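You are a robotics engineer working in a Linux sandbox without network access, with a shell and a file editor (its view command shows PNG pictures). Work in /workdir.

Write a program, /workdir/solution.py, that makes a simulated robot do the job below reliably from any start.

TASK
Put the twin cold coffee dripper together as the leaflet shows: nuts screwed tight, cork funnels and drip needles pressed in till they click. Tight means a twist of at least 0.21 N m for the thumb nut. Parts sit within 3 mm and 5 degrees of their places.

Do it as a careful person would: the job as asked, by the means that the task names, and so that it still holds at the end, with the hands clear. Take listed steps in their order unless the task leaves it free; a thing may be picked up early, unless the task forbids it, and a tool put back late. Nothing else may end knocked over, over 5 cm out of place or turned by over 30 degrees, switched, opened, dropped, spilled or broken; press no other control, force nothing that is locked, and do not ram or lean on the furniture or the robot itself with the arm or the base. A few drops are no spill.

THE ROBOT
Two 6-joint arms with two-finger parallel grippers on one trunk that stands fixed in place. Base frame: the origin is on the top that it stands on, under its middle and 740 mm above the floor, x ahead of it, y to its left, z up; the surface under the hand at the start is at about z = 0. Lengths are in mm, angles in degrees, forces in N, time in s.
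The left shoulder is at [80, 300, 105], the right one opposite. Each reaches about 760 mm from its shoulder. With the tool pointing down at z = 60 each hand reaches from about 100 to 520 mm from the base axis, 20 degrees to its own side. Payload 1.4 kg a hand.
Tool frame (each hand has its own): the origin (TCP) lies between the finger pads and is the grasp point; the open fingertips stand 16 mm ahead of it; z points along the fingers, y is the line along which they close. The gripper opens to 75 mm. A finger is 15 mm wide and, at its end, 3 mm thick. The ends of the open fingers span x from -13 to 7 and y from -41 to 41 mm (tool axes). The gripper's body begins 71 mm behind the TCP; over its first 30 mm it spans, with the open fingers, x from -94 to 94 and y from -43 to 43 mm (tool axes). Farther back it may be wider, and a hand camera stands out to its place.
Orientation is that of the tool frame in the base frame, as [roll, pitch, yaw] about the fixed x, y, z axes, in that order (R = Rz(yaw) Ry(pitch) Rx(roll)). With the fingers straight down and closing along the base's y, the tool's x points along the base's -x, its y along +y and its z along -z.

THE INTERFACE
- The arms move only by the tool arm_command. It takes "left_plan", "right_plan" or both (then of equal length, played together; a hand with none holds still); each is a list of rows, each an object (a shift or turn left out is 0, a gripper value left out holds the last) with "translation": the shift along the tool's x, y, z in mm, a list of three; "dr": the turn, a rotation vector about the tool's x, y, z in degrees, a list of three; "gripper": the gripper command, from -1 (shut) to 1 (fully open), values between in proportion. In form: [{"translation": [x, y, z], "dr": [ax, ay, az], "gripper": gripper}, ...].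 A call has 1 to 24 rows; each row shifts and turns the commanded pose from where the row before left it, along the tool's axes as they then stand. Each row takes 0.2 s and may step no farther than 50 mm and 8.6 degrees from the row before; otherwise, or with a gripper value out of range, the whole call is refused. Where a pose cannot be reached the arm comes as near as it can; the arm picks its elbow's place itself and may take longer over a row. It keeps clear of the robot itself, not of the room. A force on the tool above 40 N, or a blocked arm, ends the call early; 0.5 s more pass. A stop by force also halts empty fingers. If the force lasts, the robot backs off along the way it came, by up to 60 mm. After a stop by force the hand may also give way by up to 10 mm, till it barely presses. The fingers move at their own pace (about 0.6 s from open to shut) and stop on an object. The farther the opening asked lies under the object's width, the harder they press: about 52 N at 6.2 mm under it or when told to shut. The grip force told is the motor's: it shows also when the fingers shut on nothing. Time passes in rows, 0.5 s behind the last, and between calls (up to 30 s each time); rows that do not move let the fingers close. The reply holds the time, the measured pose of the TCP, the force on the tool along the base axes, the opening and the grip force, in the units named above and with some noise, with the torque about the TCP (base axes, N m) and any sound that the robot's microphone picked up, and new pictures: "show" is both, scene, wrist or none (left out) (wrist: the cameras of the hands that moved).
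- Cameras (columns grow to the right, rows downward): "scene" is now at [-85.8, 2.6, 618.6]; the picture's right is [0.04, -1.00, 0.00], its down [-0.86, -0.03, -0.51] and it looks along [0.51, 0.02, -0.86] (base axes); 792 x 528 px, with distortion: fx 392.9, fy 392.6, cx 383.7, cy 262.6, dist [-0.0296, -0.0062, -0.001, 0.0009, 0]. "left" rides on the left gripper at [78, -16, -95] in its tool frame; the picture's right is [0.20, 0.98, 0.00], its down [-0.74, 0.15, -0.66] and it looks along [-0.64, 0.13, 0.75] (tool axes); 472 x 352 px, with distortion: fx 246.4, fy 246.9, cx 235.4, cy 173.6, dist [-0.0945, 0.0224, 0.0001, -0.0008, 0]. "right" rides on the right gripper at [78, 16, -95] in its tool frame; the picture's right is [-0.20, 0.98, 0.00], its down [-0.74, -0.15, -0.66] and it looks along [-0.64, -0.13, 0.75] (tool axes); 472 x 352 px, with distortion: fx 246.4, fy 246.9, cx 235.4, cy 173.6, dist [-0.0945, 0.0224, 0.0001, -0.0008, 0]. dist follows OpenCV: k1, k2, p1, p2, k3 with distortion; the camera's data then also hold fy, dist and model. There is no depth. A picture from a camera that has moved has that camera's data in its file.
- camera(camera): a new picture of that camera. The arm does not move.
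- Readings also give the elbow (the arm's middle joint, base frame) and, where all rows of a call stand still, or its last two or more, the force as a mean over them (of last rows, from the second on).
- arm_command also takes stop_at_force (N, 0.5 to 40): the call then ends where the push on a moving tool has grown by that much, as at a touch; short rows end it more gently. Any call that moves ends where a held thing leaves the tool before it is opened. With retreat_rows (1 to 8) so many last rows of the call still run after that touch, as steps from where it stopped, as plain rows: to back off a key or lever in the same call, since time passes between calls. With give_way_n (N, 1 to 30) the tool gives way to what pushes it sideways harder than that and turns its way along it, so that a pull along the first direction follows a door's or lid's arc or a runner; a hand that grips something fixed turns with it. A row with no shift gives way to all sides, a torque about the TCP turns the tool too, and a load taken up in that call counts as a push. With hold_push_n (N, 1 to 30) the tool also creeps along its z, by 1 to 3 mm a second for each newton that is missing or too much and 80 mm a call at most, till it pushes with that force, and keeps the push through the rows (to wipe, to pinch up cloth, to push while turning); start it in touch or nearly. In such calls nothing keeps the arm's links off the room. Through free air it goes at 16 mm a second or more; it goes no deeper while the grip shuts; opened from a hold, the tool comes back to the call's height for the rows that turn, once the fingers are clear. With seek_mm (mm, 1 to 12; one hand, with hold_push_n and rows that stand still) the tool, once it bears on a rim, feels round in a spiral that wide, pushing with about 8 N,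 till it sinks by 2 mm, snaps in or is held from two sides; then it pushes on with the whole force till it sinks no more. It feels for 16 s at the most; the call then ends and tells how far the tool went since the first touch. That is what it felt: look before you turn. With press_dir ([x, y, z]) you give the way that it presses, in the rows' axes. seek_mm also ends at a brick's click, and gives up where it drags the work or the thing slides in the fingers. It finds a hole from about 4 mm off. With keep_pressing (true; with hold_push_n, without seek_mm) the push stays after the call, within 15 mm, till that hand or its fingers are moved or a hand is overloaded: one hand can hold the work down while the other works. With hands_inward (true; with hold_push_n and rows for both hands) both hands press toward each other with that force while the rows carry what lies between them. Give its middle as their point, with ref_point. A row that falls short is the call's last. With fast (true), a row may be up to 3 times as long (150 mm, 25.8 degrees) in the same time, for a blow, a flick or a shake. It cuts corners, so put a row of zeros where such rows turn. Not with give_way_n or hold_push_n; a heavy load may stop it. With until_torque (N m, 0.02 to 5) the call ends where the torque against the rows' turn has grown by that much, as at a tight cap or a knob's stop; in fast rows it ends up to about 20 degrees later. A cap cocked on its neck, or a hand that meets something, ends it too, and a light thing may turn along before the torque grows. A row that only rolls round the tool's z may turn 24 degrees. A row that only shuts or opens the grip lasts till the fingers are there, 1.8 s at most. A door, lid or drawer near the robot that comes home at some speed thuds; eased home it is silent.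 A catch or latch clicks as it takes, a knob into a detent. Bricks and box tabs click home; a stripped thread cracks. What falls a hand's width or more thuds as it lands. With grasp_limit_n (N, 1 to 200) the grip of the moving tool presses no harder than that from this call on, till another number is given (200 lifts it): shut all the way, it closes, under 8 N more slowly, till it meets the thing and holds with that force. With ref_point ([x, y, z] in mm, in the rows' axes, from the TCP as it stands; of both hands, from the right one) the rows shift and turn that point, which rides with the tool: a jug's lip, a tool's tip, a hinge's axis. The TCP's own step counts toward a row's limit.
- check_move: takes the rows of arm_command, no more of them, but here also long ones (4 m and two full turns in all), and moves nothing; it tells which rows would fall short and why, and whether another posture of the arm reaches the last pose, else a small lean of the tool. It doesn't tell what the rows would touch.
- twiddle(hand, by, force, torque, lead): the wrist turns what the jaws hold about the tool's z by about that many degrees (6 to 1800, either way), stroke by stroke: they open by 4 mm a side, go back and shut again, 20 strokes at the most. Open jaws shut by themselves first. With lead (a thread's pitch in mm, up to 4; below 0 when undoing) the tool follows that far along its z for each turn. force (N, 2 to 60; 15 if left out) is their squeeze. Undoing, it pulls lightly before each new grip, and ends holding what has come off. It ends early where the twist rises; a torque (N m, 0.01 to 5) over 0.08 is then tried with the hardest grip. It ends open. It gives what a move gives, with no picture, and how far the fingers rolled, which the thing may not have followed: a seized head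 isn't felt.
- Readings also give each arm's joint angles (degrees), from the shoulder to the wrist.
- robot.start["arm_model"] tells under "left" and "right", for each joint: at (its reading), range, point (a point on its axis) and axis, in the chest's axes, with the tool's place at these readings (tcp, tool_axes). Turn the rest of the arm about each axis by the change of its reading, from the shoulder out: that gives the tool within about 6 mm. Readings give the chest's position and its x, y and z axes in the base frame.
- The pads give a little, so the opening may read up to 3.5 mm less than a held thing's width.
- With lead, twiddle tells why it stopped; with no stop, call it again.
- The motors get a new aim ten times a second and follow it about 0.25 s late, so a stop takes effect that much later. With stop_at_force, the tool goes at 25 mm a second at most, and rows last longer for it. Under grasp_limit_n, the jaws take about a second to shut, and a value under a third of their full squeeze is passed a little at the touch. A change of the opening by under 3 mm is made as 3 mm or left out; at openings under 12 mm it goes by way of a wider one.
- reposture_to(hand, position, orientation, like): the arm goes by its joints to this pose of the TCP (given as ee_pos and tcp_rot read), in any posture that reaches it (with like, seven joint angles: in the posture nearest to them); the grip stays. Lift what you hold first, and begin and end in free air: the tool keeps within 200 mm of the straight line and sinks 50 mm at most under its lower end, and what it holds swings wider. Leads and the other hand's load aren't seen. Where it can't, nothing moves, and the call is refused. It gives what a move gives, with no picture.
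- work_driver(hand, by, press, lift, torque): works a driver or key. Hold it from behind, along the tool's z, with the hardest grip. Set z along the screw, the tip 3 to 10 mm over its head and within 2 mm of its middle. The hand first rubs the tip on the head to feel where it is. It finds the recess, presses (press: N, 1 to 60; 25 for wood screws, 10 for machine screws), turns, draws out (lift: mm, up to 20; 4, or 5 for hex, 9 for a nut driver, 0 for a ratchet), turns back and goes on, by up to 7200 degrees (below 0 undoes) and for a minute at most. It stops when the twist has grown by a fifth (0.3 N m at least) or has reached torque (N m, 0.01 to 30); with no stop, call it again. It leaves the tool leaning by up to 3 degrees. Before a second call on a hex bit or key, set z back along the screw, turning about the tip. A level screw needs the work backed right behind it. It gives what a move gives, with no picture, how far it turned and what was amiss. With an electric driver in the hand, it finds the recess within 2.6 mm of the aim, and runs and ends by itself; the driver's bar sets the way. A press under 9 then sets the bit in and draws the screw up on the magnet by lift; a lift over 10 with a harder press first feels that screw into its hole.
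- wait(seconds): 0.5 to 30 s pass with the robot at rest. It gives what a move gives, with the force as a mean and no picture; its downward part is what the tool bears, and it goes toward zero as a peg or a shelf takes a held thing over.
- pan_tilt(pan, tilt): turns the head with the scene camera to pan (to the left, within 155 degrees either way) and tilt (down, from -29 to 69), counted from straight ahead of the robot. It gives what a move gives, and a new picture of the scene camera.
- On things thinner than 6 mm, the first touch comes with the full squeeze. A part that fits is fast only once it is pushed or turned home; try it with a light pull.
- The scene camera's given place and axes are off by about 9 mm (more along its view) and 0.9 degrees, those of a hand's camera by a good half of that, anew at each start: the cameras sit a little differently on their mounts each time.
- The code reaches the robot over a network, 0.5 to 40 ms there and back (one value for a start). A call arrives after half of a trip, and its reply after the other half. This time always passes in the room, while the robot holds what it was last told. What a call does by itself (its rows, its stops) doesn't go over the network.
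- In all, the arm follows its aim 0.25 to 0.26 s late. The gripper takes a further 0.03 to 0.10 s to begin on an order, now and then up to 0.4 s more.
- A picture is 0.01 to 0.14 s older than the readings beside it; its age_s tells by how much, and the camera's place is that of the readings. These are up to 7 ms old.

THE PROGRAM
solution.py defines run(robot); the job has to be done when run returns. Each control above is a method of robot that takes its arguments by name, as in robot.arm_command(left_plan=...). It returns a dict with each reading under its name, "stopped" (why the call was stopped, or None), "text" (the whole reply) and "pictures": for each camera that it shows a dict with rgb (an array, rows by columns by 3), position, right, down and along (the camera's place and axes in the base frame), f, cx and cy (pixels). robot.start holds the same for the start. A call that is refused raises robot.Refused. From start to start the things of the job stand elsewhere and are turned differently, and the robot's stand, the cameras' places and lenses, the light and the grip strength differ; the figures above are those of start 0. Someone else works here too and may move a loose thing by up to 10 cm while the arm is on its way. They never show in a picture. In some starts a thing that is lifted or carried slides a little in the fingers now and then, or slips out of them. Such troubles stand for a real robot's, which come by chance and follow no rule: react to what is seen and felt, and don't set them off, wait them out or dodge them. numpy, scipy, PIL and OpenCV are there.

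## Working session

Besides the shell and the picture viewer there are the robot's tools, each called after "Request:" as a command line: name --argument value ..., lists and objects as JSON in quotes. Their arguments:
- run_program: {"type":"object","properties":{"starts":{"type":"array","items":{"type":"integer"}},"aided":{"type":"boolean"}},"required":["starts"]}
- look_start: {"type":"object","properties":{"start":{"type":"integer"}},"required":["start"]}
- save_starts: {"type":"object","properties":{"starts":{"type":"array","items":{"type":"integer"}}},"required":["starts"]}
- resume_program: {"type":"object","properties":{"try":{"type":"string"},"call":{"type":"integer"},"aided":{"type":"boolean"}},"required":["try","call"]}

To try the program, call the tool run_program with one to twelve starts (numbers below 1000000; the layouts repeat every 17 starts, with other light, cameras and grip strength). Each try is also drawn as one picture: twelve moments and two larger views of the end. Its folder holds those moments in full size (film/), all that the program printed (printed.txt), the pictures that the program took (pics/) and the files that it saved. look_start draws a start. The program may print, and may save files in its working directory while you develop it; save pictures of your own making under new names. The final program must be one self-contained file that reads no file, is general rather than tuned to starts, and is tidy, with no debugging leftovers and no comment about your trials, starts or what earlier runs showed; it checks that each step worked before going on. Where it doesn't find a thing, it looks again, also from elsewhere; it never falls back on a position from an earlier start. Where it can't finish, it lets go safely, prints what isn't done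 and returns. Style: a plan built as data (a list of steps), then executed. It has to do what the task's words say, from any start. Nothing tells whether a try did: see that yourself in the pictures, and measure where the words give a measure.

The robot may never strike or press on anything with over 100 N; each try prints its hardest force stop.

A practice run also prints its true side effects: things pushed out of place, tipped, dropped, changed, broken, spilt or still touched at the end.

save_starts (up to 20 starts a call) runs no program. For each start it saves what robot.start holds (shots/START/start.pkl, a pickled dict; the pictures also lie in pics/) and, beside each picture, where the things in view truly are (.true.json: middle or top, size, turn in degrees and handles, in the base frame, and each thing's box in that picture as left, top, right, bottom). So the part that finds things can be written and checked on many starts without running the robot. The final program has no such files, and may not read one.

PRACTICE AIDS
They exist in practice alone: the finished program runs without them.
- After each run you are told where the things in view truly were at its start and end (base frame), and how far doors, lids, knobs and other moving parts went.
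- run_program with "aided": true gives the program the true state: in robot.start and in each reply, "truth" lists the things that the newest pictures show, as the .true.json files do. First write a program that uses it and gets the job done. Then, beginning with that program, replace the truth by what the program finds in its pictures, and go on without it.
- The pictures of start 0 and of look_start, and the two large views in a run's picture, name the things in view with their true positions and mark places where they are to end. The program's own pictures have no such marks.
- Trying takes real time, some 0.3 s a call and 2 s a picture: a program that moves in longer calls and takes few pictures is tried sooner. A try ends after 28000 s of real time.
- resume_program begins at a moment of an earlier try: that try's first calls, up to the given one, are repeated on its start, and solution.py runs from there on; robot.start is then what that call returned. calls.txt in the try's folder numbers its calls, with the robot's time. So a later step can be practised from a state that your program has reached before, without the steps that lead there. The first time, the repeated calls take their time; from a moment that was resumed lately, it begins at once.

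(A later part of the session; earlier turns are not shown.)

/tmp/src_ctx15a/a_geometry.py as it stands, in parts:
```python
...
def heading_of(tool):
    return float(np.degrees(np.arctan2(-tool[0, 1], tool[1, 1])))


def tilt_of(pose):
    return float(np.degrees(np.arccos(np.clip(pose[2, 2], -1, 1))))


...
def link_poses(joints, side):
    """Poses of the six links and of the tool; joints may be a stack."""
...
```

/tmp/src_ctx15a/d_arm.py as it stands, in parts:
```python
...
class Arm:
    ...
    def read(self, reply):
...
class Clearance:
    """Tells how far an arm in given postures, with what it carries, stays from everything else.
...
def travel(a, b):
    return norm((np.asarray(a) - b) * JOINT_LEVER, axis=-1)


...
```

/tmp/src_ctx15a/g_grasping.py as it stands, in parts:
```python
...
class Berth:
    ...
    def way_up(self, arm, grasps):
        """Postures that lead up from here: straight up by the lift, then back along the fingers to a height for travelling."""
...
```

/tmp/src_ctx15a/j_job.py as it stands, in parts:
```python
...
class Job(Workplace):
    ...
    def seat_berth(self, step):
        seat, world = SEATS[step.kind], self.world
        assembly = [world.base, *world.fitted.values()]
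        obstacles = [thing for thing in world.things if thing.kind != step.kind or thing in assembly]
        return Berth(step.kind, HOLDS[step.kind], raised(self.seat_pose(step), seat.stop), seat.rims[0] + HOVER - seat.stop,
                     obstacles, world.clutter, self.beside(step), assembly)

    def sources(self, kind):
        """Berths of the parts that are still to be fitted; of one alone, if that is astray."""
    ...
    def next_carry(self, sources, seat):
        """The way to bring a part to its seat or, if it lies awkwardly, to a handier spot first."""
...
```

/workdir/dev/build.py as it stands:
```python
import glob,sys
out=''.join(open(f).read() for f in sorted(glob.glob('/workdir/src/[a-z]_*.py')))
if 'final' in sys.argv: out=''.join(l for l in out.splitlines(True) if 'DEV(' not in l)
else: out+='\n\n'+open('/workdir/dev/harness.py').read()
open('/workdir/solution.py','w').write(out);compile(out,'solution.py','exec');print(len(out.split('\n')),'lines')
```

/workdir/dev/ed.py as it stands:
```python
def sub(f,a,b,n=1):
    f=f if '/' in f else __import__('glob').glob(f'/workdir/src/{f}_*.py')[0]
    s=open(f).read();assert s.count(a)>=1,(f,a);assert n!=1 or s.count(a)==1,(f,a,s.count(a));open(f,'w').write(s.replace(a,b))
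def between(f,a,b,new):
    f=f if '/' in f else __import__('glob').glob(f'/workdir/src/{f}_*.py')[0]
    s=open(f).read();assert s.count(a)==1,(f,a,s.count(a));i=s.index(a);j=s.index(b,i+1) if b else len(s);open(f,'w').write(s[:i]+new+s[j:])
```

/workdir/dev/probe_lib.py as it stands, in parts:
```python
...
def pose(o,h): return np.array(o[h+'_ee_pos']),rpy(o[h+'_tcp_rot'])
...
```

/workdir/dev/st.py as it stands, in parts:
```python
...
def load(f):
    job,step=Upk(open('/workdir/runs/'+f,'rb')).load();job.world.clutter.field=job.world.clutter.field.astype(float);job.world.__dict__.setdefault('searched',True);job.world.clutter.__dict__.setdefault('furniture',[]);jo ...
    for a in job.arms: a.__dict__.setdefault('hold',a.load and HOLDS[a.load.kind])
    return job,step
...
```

```bash
cd /workdir; cat src/g*.py; cat dev/st.py
```

```text
# ---------------------------------------------------------------------------
# Choosing the arm, and the way it holds a part
# ---------------------------------------------------------------------------
ANY_TURN = tuple(range(-180, 180, 10))
HALF_TURN = (0, 180)


@dataclass(frozen=True)
class Hold:
    """How the fingers take a kind of part."""
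    height: float  # of the pads on the part
    depth: float  # of that place beyond the TCP
    width: float
    opening: float  # before and after the grip
    lift: float  # how far the part comes straight up from where it lay
    leans: tuple  # of the fingers against the part's axis, the best first
    proof: float = np.inf  # how much of a picture has to speak for it before the part counts as slid
    turns: tuple = ANY_TURN  # about its axis, that leave the part the same
    heading: float = 0.0
    cant: float = 0.0  # by how much the part may hang askew above its place
    aside: float = -1.5  # of the pads' place along the tool's x

    @property
    def pads(self):
        return np.array([self.aside, 0.0, self.depth])

    def grasp(self, lean):
        """The tool's pose in the part's frame."""
        return tool_pose((0, 0, self.height), self.heading, lean) @ shift(*-self.pads)


HOLDS = {
    "flask": Hold(60, 4, 53.5, 75, 30, (15, 22, 8, 30, 38, 45, 52), 14),
    "cork": Hold(12, 10, 54.5, 75, 25, (10, 4, 16, 22), 7),
    "leg": Hold(90, 4, 15.5, 40, 22, (18, 14, 22, 10, 26, 30, 36), 4, HALF_TURN),
    "shelf": Hold(5, 10, 57.5, 75, 25, (25, 30, 20, 15, 10, 35), 15, HALF_TURN, heading=90, cant=8),
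    "nut": Hold(11, 10, 26.5, 46, 25, (22, 16, 28, 10), 9),
    "cup": Hold(56, 4, 53.5, 75, 30, (28, 22, 35, 16, 42, 50), 8),
    "filter": Hold(54, 9, 11, 34, 25, (35, 28, 42, 22, 50, 56), 5),
    "tank": Hold(62, 4, 55.5, 75, 25, (35, 42, 28, 50, 56), 22),
    "needle": Hold(81, 9, 11, 34, 30, (50, 46, 54, 58, 62, 66), 7),
    "lid": Hold(13, 10, 54.5, 75, 25, (42, 39, 45, 36), 8),
    "lying leg": Hold(75, 11, 55, 75, 22, (), turns=HALF_TURN, heading=90),
    "inverted flask": Hold(14, 4, 53.5, 75, 30, ()),
    "inverted cork": Hold(9, 12, 54.5, 75, 25, ()),
    "inverted nut": Hold(8, 12, 26.5, 46, 25, ()),
    "inverted cup": Hold(28, 4, 53.5, 75, 30, ()),
    "inverted tank": Hold(30, 4, 55.5, 75, 25, ()),
    "inverted lid": Hold(9, 12, 54.5, 75, 25, ()),
    "cork's top": Hold(20, 16.5, 26, 26, 18, (10, 4, 16, 22, 28), aside=4.5),  # the fingertips stand on it
}


def hold_for(kind, pose):
    stance = "" if tilt_of(pose) < 30 else "lying " if tilt_of(pose) < 150 else "inverted "
    return HOLDS.get(stance + kind, HOLDS[kind])


def staging_leans(source, target):
    """Leans for moving a part to a handier place, which share out between both ends by how much it is tilted there."""
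    middle = round((tilt_of(source) + tilt_of(target)) / 2)
    flatter = np.array([10, 0, 5, 15, 20, -5, -10, 30, 38, 46, 54]) * (1 if middle < 110 else -1)
    return tuple(dict.fromkeys(sign * lean for lean in middle + flatter for sign in (1, -1)))


def raised(pose, height):
    return shift(z=height) @ pose


@dataclass(frozen=True, eq=False)
class Berth:
    """A pose at which a part is taken or left, and what surrounds it there."""
    kind: str
    hold: Hold
    pose: np.ndarray
    lift: float  # how far the way up from there is straight
    obstacles: list
    clutter: Clutter
    close: list = ()  # things that the fingers are meant to come close to, the part itself first
    mates: list = None  # things that the part may touch as it is put there; None where it is only taken
    force: float = 0.0  # with which it is pressed home
    choices: dict = field(default_factory=dict, init=False)  # by arm and lean

    def way_up(self, arm, grasps):
        """Postures that lead up from here: straight up by the lift, then back along the fingers to a height for travelling."""
        hold = self.hold
        heights = np.linspace(0, self.lift, int(self.lift / 9) + 2)
        straight = [arm.eased(raised(self.pose @ grasps, height), hold.cant * (height > 0), hold.pads) for height in heights]
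        hanging = max(((hold.height * UP - SHAPES[self.kind].surface) @ self.pose[Z, :3]).max(), 30 * (tilt_of(self.pose) > 45))
        end = np.full(grasps.shape[:-2] + (6,), np.nan)
        for extra in (0, 10, -10, 20, -20, 30):
            high = arm.leaning_out(straight[-1], extra, hold.pads)
            back = np.maximum(TRAVEL_ROOM[LOAD_HEIGHT] + hanging - high[..., 2, 3], 25) / np.maximum(-high[..., 2, 2], 0.5)
            high[..., :3, 3] -= back[..., None] * high[..., :3, 2]
            joints = arm.joints_for(high)
            end = np.where((np.isnan(end[..., 0]) & (arm.margin(joints) > 3))[..., None], joints, end)
        postures = arm.joints_for(np.array(straight))
        return np.stack([*postures, *np.linspace(postures[-1], end, SLANT_STEPS + 1)[1:]], -2)

    def merits(self, arm, grasps):
        """How good each of some grasps, which differ by a turn about the part's axis, is; far below zero where it will not do."""
        ways = self.way_up(arm, grasps)
        pressing = ways[:, 0] + self.force * arm.give(ways[:, 0], self.hold.pads)
        margin = np.minimum(arm.margin(ways).min(1), joint_margin(pressing))
        uneven = np.abs((self.pose @ grasps)[:, Z, Y])  # one finger is lower than the other
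        merits, usable = np.full(len(ways), -999.0), (margin > 2) & (uneven < 0.55)
        if usable.any():
            cargo = None if self.mates is None else apply(inv(grasps[0]), SHAPES[self.kind].surface)
            samples = ways[usable][:, [0, -SLANT_STEPS - 1, -4, -1]]
            clearance = Clearance(arm, self.obstacles, self.clutter, self.hold.opening, cargo, self.close, self.mates or ())
            things, body, room, height, _ = clearance(samples).min(1).T
            gap = np.minimum(things, height + CLOSE_BONUS)
            awkward = np.abs(samples[:, 0, 4:]) @ [0.04, 0.03] + 25 * uneven[usable]
            if self.force:
                awkward += 14 * np.maximum(arm.softness(samples[:, 0], self.hold.pads) - 4.5, 0)
            merits[usable] = (np.minimum(margin[usable], 8) + np.minimum(gap, 14) + 0.5 * np.minimum(body - 20, 0) + 0.3 * np.minimum(room, 25)
                              + 0.8 * np.minimum(room, 0) - awkward - 500 * ((gap < 4) | (body < -7) | (room < -50)))
        return merits

    def best(self, arm, grasp):
        """The best way for an arm to turn a grasp about the part's axis: its merit, and the turned grasp."""
        grasps = turn(Z, np.array(self.hold.turns, float)) @ grasp
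        merits = self.merits(arm, grasps)
        return merits.max(), grasps[merits.argmax()]

    def choice(self, arm, lean):
        if (arm, lean) not in self.choices:
            self.choices[arm, lean] = self.best(arm, self.hold.grasp(lean))
        return self.choices[arm, lean]

    def as_source(self):
        return replace(self, hold=hold_for(self.kind, self.pose), mates=None)


@dataclass(frozen=True)
class Carry:
    """One way to take a part so that it can be brought to another berth."""
    merit: float
    source: Berth = None
    target: Berth = None
    arm: Arm = None
    grasp: np.ndarray = None


SLANT_STEPS = 5
FULL_MERIT, NO_MERIT = 29.5, -100.0  # of a berth that leaves nothing to be desired, and of one that will not do
GOOD_MERIT = 10.0  # of a carry that needs no stop on the way


def best_carry(sources, target, arms, staging=False):
    """The best way to bring one of the parts to the target, preferring the first arm; it has no arm where there is none."""
    leans = staging_leans(sources[0].pose, target.pose) if staging else target.hold.leans
    options = sorted(((0.4 if staging else 1.4) * number + 3 * rank, rank, lean) for rank in range(len(arms)) for number, lean in enumerate(leans))
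    best = Carry(NO_MERIT)
    for cost, rank, lean in options:
        for source in sources if 2 * FULL_MERIT - cost > best.merit + 2 else ():
            merit, grasp = source.choice(arms[rank], lean)
            if merit + FULL_MERIT - cost > best.merit + 2:
                merit += target.choice(arms[rank], lean)[0] - cost
                best = max(best, Carry(merit, source, target, arms[rank], grasp), key=lambda carry: carry.merit)
    return best
exec(open('/workdir/dev/inhand_data.py').read().split("if __name__")[0])
def load(f):
    job,step=Upk(open('/workdir/runs/'+f,'rb')).load();job.world.clutter.field=job.world.clutter.field.astype(float);job.world.__dict__.setdefault('searched',True);job.world.clutter.__dict__.setdefault('furniture',[]);job.__dict__.setdefault('slides',[]);job.world.__dict__.setdefault('lost_kinds',set());job.world.__dict__.setdefault('surveyed',{t.kind:t.pose for t in job.world.first_seen})
    for a in job.arms: a.__dict__.setdefault('hold',a.load and HOLDS[a.load.kind])
    return job,step
def states(run): return sorted([f.split('runs/')[1] for f in glob.glob(f'/workdir/runs/{run}/state_*.pkl')],key=lambda f:int(f.split('_')[-1][:-4]))
RUNS=[f'039_start{k}' for k in (1,3,4,6,7)]+[f'043_start{k}' for k in (0,2,5,8,9,10,11,12,13,14,15,16)]
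def view_of(run,jpg,job,opening=46.):
    png=original('/workdir/runs/'+run,jpg);p=picture(png);arm=next(a for a in job.arms if a.name in png)
    told=shift(*p['position']);told[:3,:3]=Rotation.from_matrix(np.c_[p['right'],p['down'],p['along']]).as_matrix()
    nominal=np.diag([1.0,arm.side,1.0,1.0])@CAMERA_MOUNT@np.diag([arm.side,1.0,1.0,1.0])
    arm.joints=inverse_kinematics(told@inv(nominal),arm.side,np.inf);arm.opening=opening
    return arm.view({'pictures':{arm.name:p}})
```

```bash
cd /workdir; ls runs/058_start65/ | head -80 | tr '\n' ' '; grep -n -i "TROUBLE\|take\|step" runs/058_start65/log.txt | tail -40; sed -n 236,262p runs/058_start65/calls.txt | cut -c1-330
```

```text
calls.txt film film.png log.txt pics printed.txt solution.py state_108.pkl state_120.pkl state_135.pkl state_153.pkl state_168.pkl state_183.pkl state_22.pkl state_230.pkl state_241.pkl state_246.pkl state_251.pkl state_256.pkl state_261.pkl state_266.pkl state_271.pkl state_36.pkl state_50.pkl state_64.pkl state_77.pkl v001_overview.jpg v002_calibration.jpg v003_calibration.jpg v004_calibration.jpg v005_calibration.jpg v006_calibration.jpg v007_calibration.jpg v008_search.jpg v009_approach.jpg v010_look.jpg v011_inhand.jpg v012_inhand.jpg v013_inhand.jpg v014_seat.jpg v015_seat.jpg v016_verify.jpg v017_approach.jpg v018_look.jpg v019_inhand.jpg v020_inhand.jpg v021_inhand.jpg v022_seat.jpg v023_seat.jpg v024_verify.jpg v025_approach.jpg v026_look.jpg v027_inhand.jpg v028_inhand.jpg v029_inhand.jpg v030_seat.jpg v031_seat.jpg v032_verify.jpg v033_seat.jpg v034_approach.jpg v035_look.jpg v036_inhand.jpg v037_inhand.jpg v038_inhand.jpg v039_approach.jpg v040_approach.jpg v041_look.jpg v042_inhand.jpg v043_inhand.jpg v044_inhand.jpg v045_seat.jpg v046_seat.jpg v047_verify.jpg v048_seat.jpg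 v049_approach.jpg v050_look.jpg v051_inhand.jpg v052_inhand.jpg v053_inhand.jpg v054_seat.jpg 241:STEP press the left cork state_64.pkl sim 170.7 real 211
265:STEP fit the right cork state_77.pkl sim 187.9 real 231
266:take cork [621.46  13.69  -0.  ] left 30.75 46.0 10.0 to [140. 600.   0.] 0.0
307:take cork [140.96 605.9    0.  ] left 57.05 10.0 70.47 to [370.66 218.37  88.5 ] 0.0
312:take cork [144.05 614.16   0.  ] left 57.06 10.0 70.47 to [370.66 218.37  88.5 ] 0.0
359:STEP press the right cork state_108.pkl sim 248.0 real 322
381:STEP fit the left leg state_120.pkl sim 264.3 real 342
382:take leg [490.03 319.25   4.  ] left 54.29 14.0 0.75 to [369.3  383.36   8.  ] 0.0
431:STEP fit the right leg state_135.pkl sim 289.9 real 376
432:take leg [490.87 219.22   4.  ] left 52.61 22.0 0.95 to [371.2  153.37   8.  ] 0.0
486:STEP fit the shelf state_153.pkl sim 322.6 real 425
487:take shelf [245.13 267.18  12.  ] left 43.57 25.0 -89.47 to [370.25 268.37 126.  ] 0.0
535:STEP fit the left nut state_168.pkl sim 353.6 real 469
536:take nut [306.94 454.25  -0.  ] left 54.55 22.0 20.0 to [369.3  383.36 142.  ] 0.0
586:STEP tighten the left nut state_183.pkl sim 382.8 real 507
665:STEP fit the right nut state_230.pkl sim 502.0 real 712
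666:take nut [179.4  249.58  -0.  ] left 42.08 10.0 20.0 to [371.2  153.37 142.  ] 0.0
680:take nut [125.92 247.44   0.  ] right 27.79 38.0 140.0 to [140. 120.   0.] 0.0
687:TROUBLE fit the right nut the right arm fell short
691:STEP fit the right nut state_241.pkl sim 535.2 real 744
692:take nut [126.87 251.75   0.  ] right 31.23 38.0 140.0 to [140. 120.   0.] 0.0
698:TROUBLE fit the right nut the right arm fell short
702:STEP fit the right nut state_246.pkl sim 543.5 real 754
703:take nut [125.8 252.7   0. ] right 30.74 38.0 140.0 to [140. 120.   0.] 0.0
709:TROUBLE fit the right nut the right arm fell short
713:STEP fit the right nut state_251.pkl sim 551.9 real 764
714:take nut [126.1  252.68   0.  ] right 30.88 38.0 140.0 to [140. 120.   0.] 0.0
720:TROUBLE fit the right nut the right arm fell short
724:STEP fit the right nut state_256.pkl sim 560.4 real 776
725:take nut [125.91 252.78   0.  ] right 30.79 38.0 140.0 to [140. 120.   0.] 0.0
731:TROUBLE fit the right nut the right arm fell short
735:STEP fit the right nut state_261.pkl sim 568.8 real 789
736:take nut [126.08 252.91   0.  ] right 30.88 38.0 140.0 to [140. 120.   0.] 0.0
742:TROUBLE fit the right nut the right arm fell short
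746:STEP fit the right nut state_266.pkl sim 577.4 real 800
747:take nut [126.6  252.65   0.  ] right 31.14 38.0 140.0 to [140. 120.   0.] 0.0
753:TROUBLE fit the right nut the right arm fell short
757:STEP fit the right nut state_271.pkl sim 586.0 real 812
758:take nut [126.05 252.5    0.  ] right 30.86 38.0 140.0 to [140. 120.   0.] 0.0
764:TROUBLE fit the right nut the right arm fell short
236 523.6 s arm_command
237 529.0 s arm_command
238 530.9 s arm_command
239 531.7 s reposture_to
240 533.3 s arm_command
241 535.2 s arm_command
242 537.5 s arm_command
243 539.4 s arm_command
244 540.2 s reposture_to
245 541.7 s arm_command
246 543.5 s arm_command
247 545.9 s arm_command
248 547.8 s arm_command
249 548.6 s reposture_to
250 550.1 s arm_command
251 551.9 s arm_command
252 554.5 s arm_command
253 556.4 s arm_command
254 557.1 s reposture_to
255 558.7 s arm_command
256 560.4 s arm_command
257 562.8 s arm_command
258 564.8 s arm_command
259 565.5 s reposture_to
260 567.1 s arm_command
261 568.8 s arm_command
262 571.2 s arm_command
```

```bash
cd /workdir; cat src/a*.py; cat dev/harness.py; ls dev | tail -30; grep -l selfhit dev/*.py
```

```text
from contextlib import suppress
from copy import copy
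from dataclasses import dataclass, field, replace

import cv2
import numpy as np
from scipy import ndimage
from scipy.optimize import least_squares
from scipy.spatial.transform import Rotation

# ---------------------------------------------------------------------------
# Poses: 4 x 4 matrices, lengths in mm, angles in degrees
# ---------------------------------------------------------------------------
X, Y, Z = 0, 1, 2
UP = np.array([0.0, 0.0, 1.0])
norm = np.linalg.norm
inv = np.linalg.inv


def turn(axis, angle):
    """Rotation about a coordinate axis; an array of angles gives a stack of poses."""
    angle = np.radians(angle)
    pose = np.zeros(np.shape(angle) + (4, 4))
    i, j = (axis + 1) % 3, (axis + 2) % 3
    pose[..., axis, axis] = pose[..., 3, 3] = 1
    pose[..., i, i] = pose[..., j, j] = np.cos(angle)
    pose[..., j, i] = np.sin(angle)
    pose[..., i, j] = -np.sin(angle)
    return pose


def shift(x=0.0, y=0.0, z=0.0):
    pose = np.eye(4)
    pose[:3, 3] = x, y, z
    return pose


def nudge(step, about=(0.0, 0.0, 0.0)):
    """Motion made of a shift (step[:3]) and a rotation vector (step[3:]) about a point."""
    pose = np.eye(4)
    pose[:3, :3] = cv2.Rodrigues(np.radians(np.asarray(step[3:], float)))[0]
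    pose[:3, 3] = step[:3] + (about - pose[:3, :3] @ about)
    return pose


def rotation_vector(pose):
    return Rotation.from_matrix(pose[..., :3, :3]).as_rotvec(degrees=True)


def difference(goal, pose, about):
    """The step for nudge() that takes pose to goal."""
    motion = goal @ inv(pose)
    return np.r_[apply(motion, about) - about, rotation_vector(motion)]


def apply(pose, points):
    return np.asarray(points, float) @ pose[:3, :3].T + pose[:3, 3]


def standing(x, y, z=0.0, yaw=0.0):
    return shift(x, y, z) @ turn(Z, yaw)


def yaw_of(pose):
    return float(np.degrees(np.arctan2(pose[1, 0], pose[0, 0])))


def heading_of(tool):
    return float(np.degrees(np.arctan2(-tool[0, 1], tool[1, 1])))


def tilt_of(pose):
    return float(np.degrees(np.arccos(np.clip(pose[2, 2], -1, 1))))


def wrap(angle, period=360.0):
    return (angle + period / 2) % period - period / 2


def tool_pose(point, heading, lean):
    """Fingers pointing down, leaning towards the heading, and closing level across it."""
    return shift(*point) @ turn(Z, heading) @ turn(Y, 180.0 - lean)


# ---------------------------------------------------------------------------
# Arm kinematics, in terms of what the motors read
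# ---------------------------------------------------------------------------
SIDES = {"left": 1, "right": -1}
JOINT_RANGE = np.array([[-148, 148], [-88, 118], [22, 175], [-88, 88], [-88, 88], [-118, 118]], float)
JOINT_STIFFNESS = np.radians([80e3, 80e3, 80e3, 10e3, 10e3, 10e3])  # N mm per degree
JOINT_AXES = (Z, Y, Y, Y, X, Z)
LINKS = [shift(60, 0, 0), shift(20, 0, 105.1), shift(0, 0, 264), shift(-60, 0, 245), shift(0, 0, 74), shift()]
WRIST_TO_TCP = shift(44, 0, 166.3)
ARM_SPACING = 300.0


def link_poses(joints, side):
    """Poses of the six links and of the tool; joints may be a stack."""
    pose, poses = shift(y=side * ARM_SPACING), []
    for k, (link, axis) in enumerate(zip(LINKS, JOINT_AXES)):
        pose = pose @ link @ turn(axis, joints[..., k])
        poses.append(pose)
    return poses + [pose @ WRIST_TO_TCP]


def inverse_kinematics(tool, side, slack=0.0):
    """Joint angles for a tool pose or a stack of them; NaN where the arm is too short by more than the slack."""
    wrist = (tool @ inv(WRIST_TO_TCP))[..., :3, 3] - [LINKS[0][0, 3], side * ARM_SPACING, 0]
    waist = np.degrees(np.arctan2(wrist[..., 1], wrist[..., 0]))
    rest = turn(Z, -waist) @ tool
    pitch = np.arctan2(rest[..., 0, 2], rest[..., 2, 2]) % (2 * np.pi)
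    out = np.hypot(wrist[..., 0], wrist[..., 1]) - LINKS[1][0, 3] - LINKS[4][2, 3] * np.sin(pitch)
    high = wrist[..., 2] - LINKS[1][2, 3] - LINKS[4][2, 3] * np.cos(pitch)
    upper, fore = LINKS[2][2, 3], norm(LINKS[3][:3, 3])
    cosine = (out ** 2 + high ** 2 - upper ** 2 - fore ** 2) / (2 * upper * fore)
    bend = np.arccos(np.where(np.abs(cosine) <= 1 + slack, np.clip(cosine, -1, 1), np.nan))
    shoulder = np.arctan2(out, high) - np.arctan2(fore * np.sin(bend), upper + fore * np.cos(bend))
    elbow = bend - np.arctan2(LINKS[3][0, 3], LINKS[3][2, 3])
    swing = -np.arcsin(np.clip(rest[..., 1, 2], -1, 1))
    roll = np.arctan2(rest[..., 1, 0], rest[..., 1, 1])
    return np.degrees(np.stack([np.radians(waist), shoulder, elbow, pitch - shoulder - elbow, swing, roll], -1))


def joint_margin(joints):
    """Degrees left to the nearest joint limit; below zero where there is no solution or the wrist is over the arm's foot."""
    margin = np.minimum(joints - JOINT_RANGE[:, 0], JOINT_RANGE[:, 1] - joints).min(-1)
    upper, fore, hand = np.moveaxis(np.radians(np.cumsum(joints[..., 1:4], -1)), -1, 0)
    wrist_out = 20 + 264 * np.sin(upper) + 245 * np.sin(fore) - 60 * np.cos(fore) + 74 * np.sin(hand)
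    return np.nan_to_num(np.minimum(margin, (wrist_out - 45) / 3), nan=-99.0)


def weight_torques(joints):
    """Rough torques (N m) that the arm's own weight puts on its joints."""
    upper, fore, hand = np.moveaxis(np.radians(np.cumsum(joints[..., 1:4], -1)), -1, 0)
    swing = np.radians(joints[..., 4])
    wrist = (0.95 + 0.49 * np.cos(swing)) * np.sin(hand)
    elbow = wrist + 4.66 * np.sin(fore) - 1.39 * np.cos(fore)
    return np.stack([0 * wrist, elbow + 8.16 * np.sin(upper), elbow, wrist, 0.49 * np.sin(swing) * np.cos(hand), 0 * wrist], -1)
import pickle,time,sys,os,traceback
np.set_printoptions(precision=2,suppress=True,linewidth=250)
NAMES={'coffee flask':'flask','cork funnel':'cork','dripper leg':'leg','dripper shelf':'shelf','thumb nut':'nut','grounds cup':'cup','mesh filter':'filter','water tank':'tank','drip needle':'needle','tank lid':'lid'}
class Log:
    def __init__(s,r,n=0): s.r=r; s.start=r.start; s.Refused=r.Refused; s.f=open('log.txt','w'); s.n=n; s.k=0; s.t0=time.time(); s.truth=[]; s.clock=0; s.y0=0
    def __getattr__(s,n):
        def f(**k):
            t=time.time()
            try: o=getattr(s.r,n)(**k)
            except s.r.Refused as e: s.say('  REFUSED',n,e);raise
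            s.n+=1;s.clock=o.get('clock',s.clock)
            if o.get('pictures'): s.truth=o.get('truth',[])
            h='left' if 'left_plan' in k or k.get('hand')=='left' or k.get('camera')=='left' else 'right'
            extra={a:b for a,b in o.items() if not a.startswith(('left_','right_','chest','head','text','truth','pictures','clock','left joints','right joints')) and b is not None}
            s.say(f"  #{s.n} {n} {h} t={o.get('clock')} real={time.time()-t:.1f} rows={len(k.get(h+'_plan',[]))} F={o.get(h+'_contact_force')} w={o.get(h+'_grip_width')} {extra or ''}")
            return o
        return f
    def say(s,*a): print(*[round(x,2) if isinstance(x,float) else x for x in a],file=s.f,flush=True)
def draw(view,things,others=None,S=2,col=(0,255,0),img=None):
    if img is None: img=cv2.resize(view.rgb,None,fx=S,fy=S,interpolation=cv2.INTER_CUBIC)
    for t in things:
        P,_=view.visible_edges(t,things if others is None else others,5)
        for u in view.project(P): cv2.circle(img,tuple(np.round(((u+.5)*S-.5)*8).astype(int)),7,col,-1,cv2.LINE_AA,3)
    return img
class Pk(pickle.Pickler):
    def persistent_id(s,o):
        if o is LOG: return ('log',)
        if isinstance(o,type) and globals().get(o.__name__) is o and o.__module__==Thing.__module__: return ('cls',o.__name__)
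        if isinstance(o,Shape):
            for k,v in SHAPES.items():
                if v is o: return ('shape',k)
        if isinstance(o,View): return ('none',)
class Upk(pickle.Unpickler):
    def persistent_load(s,p): return LOG if p[0]=='log' else globals()[p[1]] if p[0]=='cls' else SHAPES[p[1]] if p[0]=='shape' else None
def DEV(tag,*a):
    if tag=='view':
        name,view,things,others=a;LOG.k+=1;f=f'v{LOG.k:03d}_{name}.jpg';cv2.imwrite(f,np.ascontiguousarray(draw(view,things,others)[...,::-1]),[1,88]);LOG.say('   pic',f)
    elif tag=='truth':
        arm,th=a;c=[t for t in LOG.truth if NAMES.get(t['name'])==th.kind];mid=apply(th.pose,[0,0,th.shape.height/2])
        if c:
            t=min(c,key=lambda t:norm(np.array(t['centre'])-mid));LOG.say('   truth',th.kind,t['centre'],t['foot_top_z'],'tilt',t['tilt'],'yaw',t['yaw'],'| believed-true',mid[:2]-t['centre'][:2],round(th.foot[2]-t['foot_top_z'][0],1),'tilt',round(tilt_of(th.pose),1))
    elif tag=='stack':
        job,step,label=a
        if step.kind=='needle':
            arm=job.arm;LOG.camera(camera=arm.name);p=job.seat_pose(step)[:2,3]
            LOG.say('STACK',step.place,label,round(heading_of(arm.tool())),apply(arm.tool(),HOLDS['needle'].pads).round(2).tolist(),[(NAMES[t['name']],t['centre'],t['tilt']) for t in LOG.truth if NAMES.get(t['name']) in('needle','tank','cup') and norm(np.array(t['centre'][:2])-p)<25])
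    elif tag=='world':
        LOG.y0=a[0].world.base.foot[1]
        for t in a[0].world.things: LOG.say('   thing',t.kind,t.foot,round(yaw_of(t.pose),1))
        for x in a[0].arms: LOG.say('   errors',x.name,x.errors)
    elif tag=='step':
        job,step=a;f=f'state_{LOG.n}.pkl';c=job.world.clutter;c.field=c.field.astype(np.float16);Pk(open(f,'wb')).dump((job,step));c.field=c.field.astype(float)
        LOG.say('STEP',str(step),f,'sim',LOG.clock,'real',round(time.time()-LOG.t0))
    else: LOG.say(tag,*a)
_run=run
def run(robot):
    global LOG
    conf=eval(open('/workdir/dev/conf.txt').read());LOG=Log(robot)
    try:
        if isinstance(conf.get('resume'),list):
            clock=lambda f:float([l for l in open('/workdir/runs/'+f.split('/')[0]+'/log.txt') if l.startswith('STEP') and f.split('/')[1] in l][0].split()[-3])
            conf['resume']=min(conf['resume'],key=lambda f:abs(clock(f)-robot.start['clock']))
        if conf.get('resume'):
            LOG.n=int(conf['resume'].split('_')[-1][:-4]);job,step=Upk(open('/workdir/runs/'+conf['resume'],'rb')).load();job.world.clutter.field=job.world.clutter.field.astype(float);job.world.clutter.__dict__.setdefault('furniture',[]);job.__dict__.setdefault('slides',[]);job.world.__dict__.setdefault('lost_kinds',set());job.world.__dict__.setdefault('surveyed',{t.kind:t.pose for t in job.world.first_seen});job.world.hints=[]
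            for a in job.arms: a.__dict__.setdefault('hold',a.load and HOLDS[a.load.kind])
            plan=build_plan();plan=plan[plan.index(step):][:conf.get('steps',99)]
            if conf.get('exp'): exec(open('/workdir/dev/'+conf['exp']).read(),dict(globals(),job=job,step=step))
            else:
                for st in plan: job.attempt(st)
                job.withdraw()
        else:
            if conf.get('steps'):
                full=build_plan();globals()['build_plan']=lambda:full[:conf['steps']]
            LOG.say('cwd',os.getcwd());dice=np.random.default_rng(int(abs(robot.start['left_ee_pos'][0])*10+abs(robot.start['right_ee_pos'][2])*1e4))
            if dice.random()<conf.get('inspect',0):
                old=Job.seems_seated;Job.seems_seated=lambda *a:old(*a) and False
            if conf.get('drop'):
                todo=[k for k in conf['drop'] if dice.random()<conf.get('share',1)];send=Arm.send
                def dropping(self,aims,openings,show='none',**o):
                    if self.load and not openings and len(aims)>7 and self.load.kind in todo and dice.random()<0.4:
                        todo.remove(self.load.kind);k=int(dice.integers(4,len(aims)))
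                        send(self,aims[:k],{k-3:min(self.opening+7,75)});send(self,[self.aim]*3,{0:0});LOG.say('NOTE dropped',self.load.kind,self.load.foot,self.reply.get('heard'))
                        raise Trouble('dropped for practice')
                    return send(self,aims,openings,show,**o)
                Arm.send=dropping
            if conf.get('exp'):
                job=Job(LOG);job.survey();exec(open('/workdir/dev/'+conf['exp']).read(),dict(globals(),job=job,conf=conf,dice=dice))
            else: _run(LOG)
    except Exception: LOG.say('CRASH',traceback.format_exc());print('CRASH',traceback.format_exc()[-300:])
    if not conf.get('resume'): LOG.pan_tilt(pan=float(np.degrees(np.arctan2(LOG.y0,450))),tilt=48.)
    LOG.say('FINAL',[(NAMES.get(t['name'],t['name']),t['centre'],t['tilt']) for t in LOG.truth])
    LOG.say('END sim',LOG.clock,'real',round(time.time()-LOG.t0),'cpu',round(time.process_time()),'rss',__import__('resource').getrusage(0).ru_maxrss//1024)
surv12.pkl
surv13.pkl
surv14.pkl
surv15.pkl
surv16.pkl
surv2.pkl
surv3.pkl
surv4.pkl
surv5.pkl
surv6.pkl
surv7.pkl
surv8.pkl
surv9.pkl
t1.py
t2.py
t3.py
t4.py
t5.py
t6.py
t7.py
take_data.py
take_eval.py
take_lib.py
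takes.pkl
verify.pkl
verify_data.py
verify_eval.py
vis.py
x1.py
x2.py
```

```bash
cd /workdir; sed -n 690,702p runs/058_start65/log.txt | cut -c1-700; grep -l "fell short" runs/0[4-5]*/log.txt; grep -c "fell short" runs/0[4-5]*/log.txt | grep -v ":0"
```

```text
  #241 arm_command right t=535.2 real=2.3 rows=7 F=[-0.5, 1.5, -0.1] w=61.9 
STEP fit the right nut state_241.pkl sim 535.2 real 744
take nut [126.87 251.75   0.  ] right 31.23 38.0 140.0 to [140. 120.   0.] 0.0
route 1 [ 68.07  33.61  65.5   56.29 -37.81 -62.83]
  #242 arm_command right t=537.5 real=2.6 rows=3 F=[1.7, 3.7, 0.1] w=46.1 
review nut [126.87 251.75   0.  ] [-1.06  0.95  0.  ] 0.61
   pic v084_approach.jpg
  #243 arm_command right t=539.4 real=2.3 rows=8 F=[-2.2, -7.6, -1.6] w=46.1 {'right hand out of reach, approached as far as the arm can': "row 6 (row 6: the arm would meet the robot's body; short by 11.0 mm and 1.0 degrees)"}
TROUBLE fit the right nut the right arm fell short
  #244 reposture_to right t=540.2 real=0.8 rows=0 F=[0.8, 3.2, 0.6] w=46.1 
  #245 arm_command right t=541.7 real=1.2 rows=4 F=[0.8, 3.2, -0.4] w=61.9 
  #246 arm_command right t=543.5 real=2.2 rows=6 F=[1.9, 4.6, 0.7] w=61.9 
STEP fit the right nut state_246.pkl sim 543.5 real 754
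runs/043_start9/log.txt
runs/047_start21/log.txt
runs/052_start36/log.txt
runs/053_start41/log.txt
runs/053_start43/log.txt
runs/054_start53/log.txt
runs/056_start63/log.txt
runs/057_start63/log.txt
runs/058_start65/log.txt
runs/043_start9/log.txt:1
runs/047_start21/log.txt:1
runs/052_start36/log.txt:1
runs/053_start41/log.txt:1
runs/053_start43/log.txt:1
runs/054_start53/log.txt:1
runs/056_start63/log.txt:1
runs/057_start63/log.txt:1
runs/058_start65/log.txt:8
```

```bash
cd /workdir; cat > /tmp/g1.py <<'E'
exec(open('/workdir/dev/st.py').read())
np.set_printoptions(precision=1,suppress=True,linewidth=200)
job,step=load('058_start65/state_271.pkl')
for a in job.arms:
    print(a.name,a.joints,a.errors); 
    for s in a.shunned: 
        print('  shunned',s, link_poses(s,a.side)[-1][:3,3])
arm=[a for a in job.arms if a.name=='right'][0]
src=job.sources('nut');seat=job.seat_berth(step)
c=job.next_carry(src,seat);print(c.merit,c.arm.name)
way=c.source.way_up(c.arm,c.grasp)
sh=arm.shunned;arm.shunned=[]
cl=Clearance(arm,c.source.obstacles,c.source.clutter,46,None,c.source.close)
for w,g in zip(way,cl(way)): print(w,g,min(travel(w,s) for s in sh), link_poses(w,-1)[-1][:3,3])
for s in sh: print(s,cl(s))
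s=sh[-1];L=link_poses(s,-1)
for k,l in enumerate(L): print(k,l[:3,3])
print('cam',(L[-1]@arm.mount)[:3,3]); print(L[-1])
E
export OMP_NUM_THREADS=1 OPENBLAS_NUM_THREADS=1; python3 /tmp/g1.py
```

```text
right [ 68.5  34.2  65.3  56.2 -37.1 -62. ] [ 0.4 -0.  -0.2 -0.8  0.4 -3.3  2.4 -1.9 -1.  -0.2 -0.2  0.2 -0.  -0.   0.   0.2  0.3 -0.5 -1.4]
  shunned [ 75.1  54.4  43.1  61.8 -34.9 -55.3] [136.3 242.   61.4]
  shunned [ 75.2  54.   43.   62.1 -34.8 -55.3] [135.8 241.7  65. ]
  shunned [ 75.2  55.   41.6  62.8 -35.  -55.4] [136.  243.2  62.9]
  shunned [ 75.2  54.6  42.2  62.4 -34.9 -55.3] [135.8 242.8  63.2]
  shunned [ 75.2  54.7  42.   62.8 -35.  -55.4] [135.4 242.3  64. ]
  shunned [ 75.1  55.1  41.7  62.6 -35.  -55.2] [136.4 243.5  61.7]
  shunned [ 75.1  54.3  42.7  62.1 -35.1 -55.3] [136.5 242.3  64. ]
left [134.5  18.9  57.6  73.9  -0.4  -0.4] [ 0.2  0.2  0.1 -0.4 -1.1  2.  -0.  -7.3  0.6  0.1 -0.4  0.2 -0.   0.  -0.  -0.1  0.6  0.  -1.3]
  shunned [-19.1 -34.8 128.8  77.8  -4.5 -40.3] [167.5 246.4 120.4]
30.85970675338302 right
[ 76.   57.1  45.8  57.4 -34.3 -54.2] [16.1 -3.5 59.6  1.6  1.6] 35.50057235381557 [130.2 246.7  25.8]
[ 76.   57.1  43.8  59.4 -34.3 -54.2] [17.7 -3.2 59.5  9.9  9.9] 25.897195090164754 [130.2 246.5  34.2]
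[ 76.   57.3  41.5  61.5 -34.3 -54.2] [18.  -2.9 59.4 18.2 18.2] 19.44012208599586 [130.2 246.4  42.5]
[ 76.   57.7  38.9  63.7 -34.3 -54.2] [22.4 -2.5 59.2 26.6 26.6] 29.097166295880132 [130.2 246.3  50.8]
[ 74.4  52.9  44.2  62.2 -35.  -55.9] [39.2  9.7 58.  44.1 44.1] 13.670932114770748 [141.8 237.3  68.5]
[ 72.9  48.1  49.5  60.7 -35.7 -57.6] [36.9 27.  58.6 60.6 60.6] 67.9728068158239 [152.4 226.7  85.3]
[ 71.3  43.3  54.8  59.2 -36.4 -59.3] [29.6 42.6 60.  76.1 76.1] 122.64716304154082 [162.1 214.5 101. ]
[ 69.7  38.5  60.1  57.7 -37.1 -61. ] [29.  57.9 60.  90.3 90.3] 177.3498429433688 [170.7 201.  115.4]
[ 68.2  33.7  65.4  56.2 -37.8 -62.7] [ 34.6  60.   60.  103.3 103.3] 232.06081753738434 [178.1 186.2 128.5]
[ 75.1  54.4  43.1  61.8 -34.9 -55.3] [31.3  3.9 58.7 36.9 36.9]
[ 75.2  54.   43.   62.1 -34.8 -55.3] [34.7  3.5 59.1 40.4 40.4]
[ 75.2  55.   41.6  62.8 -35.  -55.4] [32.3  3.6 58.4 38.4 38.4]
[ 75.2  54.6  42.2  62.4 -34.9 -55.3] [32.7  3.4 58.7 38.7 38.7]
[ 75.2  54.7  42.   62.8 -35.  -55.4] [33.7  3.1 58.7 39.5 39.5]
[ 75.1  55.1  41.7  62.6 -35.  -55.2] [31.   4.  58.2 37.2 37.2]
[ 75.1  54.3  42.7  62.1 -35.1 -55.3] [33.5  4.1 58.6 39.5 39.5]
0 [  60. -300.    0.]
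1 [  65.2 -280.7  105.1]
2 [120.4 -73.6 259.2]
3 [185.1 168.5 288.7]
4 [191.9 193.9 219.5]
5 [191.9 193.9 219.5]
6 [136.5 242.3  64. ]
cam [216.1 149.1  86.3]
[[  0.6  -0.7  -0.5 136.5]
 [ -0.5  -0.7   0.4 242.3]
 [ -0.6   0.   -0.8  64. ]
 [  0.    0.    0.    1. ]]
```

```bash
cd /workdir; for r in 043_start9 047_start21 052_start36 053_start41 053_start43 054_start53 056_start63 057_start63; do echo == $r; grep -B6 -A5 "fell short" runs/$r/log.txt | grep -v "pic v\|truth" | cut -c1-330; done
```

```text
== 043_start9
  #362 arm_command left t=713.1 real=3.8 rows=8 F=[0.0, 1.3, 1.1] w=46.2 
review nut [107.26 414.23   0.  ] [0.39 0.1  0.  ] 0.39
pinpoint [-0.88 -0.49  0.96  0.  ]
  #363 arm_command left t=714.1 real=1.4 rows=3 F=[-1.9, 0.0, 1.7] w=46.2 {'left hand out of reach, approached as far as the arm can': "row 1 (row 1: the arm would meet the robot's body; short by 7.0 mm and 0.0 degrees)"}
TROUBLE fit the right nut the left arm fell short
  #364 reposture_to left t=715.0 real=1.2 rows=0 F=[-0.2, 0.3, 0.3] w=46.2 
  #365 arm_command left t=716.7 real=1.6 rows=4 F=[-0.7, -0.1, -0.8] w=62.3 
  #366 arm_command left t=718.8 real=3.1 rows=7 F=[0.8, 0.7, -1.5] w=62.3 
STEP fit the right nut state_366.pkl sim 718.8 real 1525
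take nut [107.66 414.33   0.  ] left 38.77 10.0 20.0
== 047_start21
route 3 [ 87.63  23.38  76.26  58.45  -8.63 -18.54]
  #322 arm_command right t=688.6 real=4.8 rows=24 F=[1.8, -0.9, 4.1] w=45.8 
  #323 arm_command right t=693.7 real=4.8 rows=23 F=[0.0, -3.3, -1.5] w=45.8 
review nut [ 62.43 162.65   0.  ] [-3.75  6.85  0.  ] 0.81
  #324 arm_command right t=695.5 real=2.3 rows=8 F=[0.9, -0.7, 1.6] w=45.8 {'right hand out of reach, approached as far as the arm can': "row 6 (row 6: the arm would meet the robot's body; short by 6.0 mm and 0.0 degrees)"}
TROUBLE fit the right nut the right arm fell short
  #325 reposture_to right t=696.2 real=0.8 rows=0 F=[-0.2, 0.0, 0.4] w=45.8 
  #326 arm_command right t=697.8 real=1.4 rows=4 F=[0.3, 0.4, -0.3] w=61.8 
  #327 arm_command right t=699.5 real=2.2 rows=6 F=[-0.2, -0.1, -1.4] w=61.8 
STEP fit the right nut state_327.pkl sim 699.5 real 1023
route 3 [-135.   20.   55.   75.    0.    0.]
== 052_start36
pinpoint [-0.45  0.83  1.07]
  #81 arm_command left t=240.0 real=1.0 rows=3 F=[0.3, -0.7, 1.5] w=75.0 
settle [-2.17 -1.02  7.05] [0.3, -0.7, 1.5]
  #82 arm_command left t=240.8 real=0.5 rows=1 F=[-0.3, 3.8, -0.2] w=75.0 {'left hand out of reach, approached as far as the arm can': "row 1 (row 1: the arm would meet the robot's body; short by 5.0 mm and 0.0 degrees)"}
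TROUBLE fit the left cork the left arm fell short
  #83 reposture_to left t=241.5 real=0.6 rows=0 F=[0.1, -0.4, -0.2] w=75.0 
  #84 arm_command left t=242.9 real=1.1 rows=4 F=[0.5, -1.2, -0.3] w=75.0 
  #85 arm_command left t=245.2 real=2.5 rows=9 F=[-0.2, -1.1, -1.0] w=75.0 
STEP fit the left cork state_85.pkl sim 245.2 real 511
take cork [  87.99 -149.31   -0.  ] left 42.81 10.0 -90.0 to [363.95 122.62  88.5 ] 0.0
== 053_start41
route 3 [ 26.76 -39.47 122.41  77.   -35.72 -39.13]
  #59 arm_command left t=181.4 real=9.2 rows=22 F=[0.3, -0.7, 1.1] w=52.8 
inhand [ 1.46  0.1   1.85 -0.21 -2.52 -0.  ] 51.29 [ 1.71  0.13  1.16 -0.03 -3.94  0.01] 59.17
  #60 arm_command left t=183.5 real=4.0 rows=8 F=[1.6, -0.9, 0.0] w=52.8 {'left hand out of reach, approached as far as the arm can': "row 6 (row 6: the arm would meet the robot's body; short by 19.0 mm and 5.0 degrees)"}
TROUBLE fit the left flask the left arm fell short
  REFUSED reposture_to it found no way there; nothing moved
  #61 arm_command left t=185.7 real=4.0 rows=6 F=[-2.3, 0.6, -3.0] w=52.8 
bring 28.66 39.91
route 2 [  4.56 -48.61 129.26  59.54 -27.35 -21.38]
  #62 arm_command left t=189.0 real=5.0 rows=9 F=[0.9, -0.9, 1.5] w=52.8 
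== 053_start43
  #69 arm_command right t=257.4 real=2.8 rows=8 F=[-0.7, -0.3, 1.4] w=74.9 
review flask [171.38 -86.89  28.74] [1.8  0.07 0.  ] 0.43
pinpoint [ 1.94  0.03 -0.48]
  #70 arm_command right t=258.9 real=1.4 rows=4 F=[-1.6, 0.0, 1.1] w=74.9 {'right hand out of reach, approached as far as the arm can': "row 1 (row 1: the arm would meet the robot's body; short by 7.0 mm and 0.0 degrees)"}
TROUBLE fit the left flask the right arm fell short
  REFUSED reposture_to it found no way there; nothing moved
  #71 arm_command right t=260.6 real=1.1 rows=4 F=[-0.5, -0.3, 1.0] w=74.9 
  #72 arm_command right t=262.7 real=2.3 rows=7 F=[0.3, 0.7, -2.2] w=74.9 
STEP fit the left flask state_72.pkl sim 262.7 real 505
take flask [173.18 -86.83  28.74] right 19.09 65.0 -178.85 to [380. -40.   0.] 0.0
== 054_start53
pinpoint [-0.19  0.3   0.41]
  #98 arm_command left t=298.9 real=1.2 rows=3 F=[-0.3, -1.5, 0.4] w=75.1 
settle [-0.79 -0.74  6.71] [-0.3, -1.5, 0.4]
  #99 arm_command left t=299.6 real=0.7 rows=1 F=[0.3, 0.3, 1.5] w=75.1 {'left hand out of reach, approached as far as the arm can': "row 1 (row 1: the arm would meet the robot's body; short by 4.0 mm and 0.0 degrees)"}
TROUBLE fit the left cork the left arm fell short
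  #100 reposture_to left t=300.4 real=0.7 rows=0 F=[0.3, -1.1, -1.4] w=75.1 
  #101 arm_command left t=301.7 real=1.1 rows=4 F=[0.8, -0.2, 0.3] w=75.1 
  #102 arm_command left t=304.1 real=2.5 rows=9 F=[0.7, 0.2, -0.6] w=75.1 
STEP fit the left cork state_102.pkl sim 304.1 real 366
take cork [159.67 251.88   0.  ] left 45.16 10.0 10.0 to [364.71 123.67  88.5 ] 0.0
== 056_start63
  #77 arm_command left t=233.9 real=10.5 rows=24 F=[-1.5, 0.0, 2.7] w=54.9 
  #78 arm_command left t=237.2 real=6.9 rows=14 F=[0.7, 0.5, -1.0] w=54.9 
inhand [ 1.4   0.16  0.72  0.2  -0.53  0.01] 90.23 [ 1.72  0.05  0.32  0.06  2.39 -0.  ] 92.86
  #79 arm_command left t=239.1 real=3.5 rows=8 F=[-0.3, -0.1, 0.1] w=54.9 {'left hand out of reach, approached as far as the arm can': "row 6 (row 6: the arm would meet the robot's body; short by 12.0 mm and 0.0 degrees)"}
TROUBLE the left arm fell short
  #80 reposture_to left t=239.8 real=1.2 rows=0 F=[-0.1, 0.2, -0.8] w=54.9 
  #81 arm_command left t=241.5 real=3.7 rows=6 F=[1.8, 0.2, -2.4] w=54.9 
bring 26.98 -45.0
route 6 [-60.7    8.57  92.76  81.64   8.49 -15.53]
  #82 arm_command left t=249.0 real=11.8 rows=24 F=[-2.7, 0.4, -4.4] w=54.9 
== 057_start63
  #67 arm_command left t=211.9 real=8.0 rows=24 F=[-2.0, -0.1, 1.3] w=52.8 
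  #68 arm_command left t=214.7 real=4.5 rows=11 F=[-0.1, -1.6, 0.7] w=52.8 
inhand [ 1.98 -0.07  2.33 -0.3  -1.51 -0.01] 48.89 [-0.1   0.11  3.08  0.07 -1.66  0.  ] 61.56
  #69 arm_command left t=216.5 real=4.1 rows=8 F=[-1.0, 1.4, -0.8] w=52.8 {'left hand out of reach, approached as far as the arm can': "row 6 (row 6: the arm would meet the robot's body; short by 9.0 mm and 0.0 degrees)"}
TROUBLE the left arm fell short
  #70 reposture_to left t=217.3 real=1.0 rows=0 F=[0.5, 0.1, -1.2] w=52.8 
  #71 arm_command left t=219.2 real=4.4 rows=7 F=[0.6, 0.0, -1.9] w=52.8 
bring 26.42 -45.0
route 6 [-60.63   9.25  91.97  81.79   8.43 -15.48]
  #72 arm_command left t=226.2 real=10.8 rows=24 F=[-1.1, -0.1, -2.4] w=52.8 
```

```bash
cd /workdir; cat > /tmp/e1.py <<'E'
exec(open('/workdir/dev/ed.py').read())
sub('g',"""            awkward = np.abs(samples[:, 0, 4:]) @ [0.04, 0.03] + 25 * uneven[usable]
""","""            awkward = np.abs(samples[:, 0, 4:]) @ [0.04, 0.03] + 25 * uneven[usable]
            for posture in arm.shunned:
                awkward += 0.25 * np.maximum(80 - travel(ways[usable], posture).min(1), 0)
""")
E
python3 /tmp/e1.py; python3 dev/build.py; cat > /tmp/g2.py <<'E'
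exec(open('/workdir/dev/st.py').read())
import time
np.set_printoptions(precision=1,suppress=True,linewidth=200)
job,step=load('058_start65/state_241.pkl')
for it in range(6):
    t=time.time()
    src=job.sources('nut');seat=job.seat_berth(step)
    try: c=job.next_carry(src,seat)
    except Trouble as e: print(e);break
    arm=c.arm
    way=c.source.way_up(c.arm,c.grasp)
    sh=arm.shunned;arm.shunned=[]
    cl=Clearance(arm,c.source.obstacles,c.source.clutter,46,None,c.source.close)
    g=cl(way);arm.shunned=sh
    print(round(c.merit,1),arm.name,'lean',round(180-tilt_of(c.grasp)),'head',round(heading_of(c.source.pose@c.grasp)),'to',c.target.pose[:3,3],'gaps',g.min(0),'t',round(time.time()-t,1), way[0])
    k=np.flatnonzero(g[:,1]<4)
    arm.shunned.append(way[min(k.max()+1,len(way)-1) if len(k) else 0])
E
export OMP_NUM_THREADS=1 OPENBLAS_NUM_THREADS=1; python3 /tmp/g2.py
```

```text
2603 lines
30.7 right lean 38 head 130 to [140. 120.   0.] gaps [17.7 -4.8 60.   1.6  1.6] t 1.3 [ 76.7  50.6  58.5  45.1 -30.2 -42.6]
30.6 right lean 38 head 120 to [140. 120.   0.] gaps [17.7 -6.1 60.   1.6  1.6] t 1.3 [ 77.7  46.5  66.7  36.1 -25.  -31.7]
27.3 right lean 46 head 120 to [140. 120.   0.] gaps [ 4.2 -5.  60.   1.4  1.4] t 1.3 [ 75.9  41.7  79.   21.8 -30.5 -29.9]
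25.6 right lean 46 head 110 to [140. 120.   0.] gaps [17.7 -6.3 60.   1.4  1.4] t 1.2 [ 77.5  38.8  84.9  14.3 -23.1 -19.9]
30.8 right lean 30 head -30 to [240. -60.   0.] gaps [17.8 -0.2 32.   5.3  5.3] t 2.1 [ 70.   65.1  37.3  71.4 -30.3 105.5]
20.6 right lean 46 head 130 to [140. 120.   0.] gaps [ 4.6 -3.3 60.   1.4  1.4] t 2.7 [ 74.6  46.   70.4  32.2 -36.9 -41.1]
```

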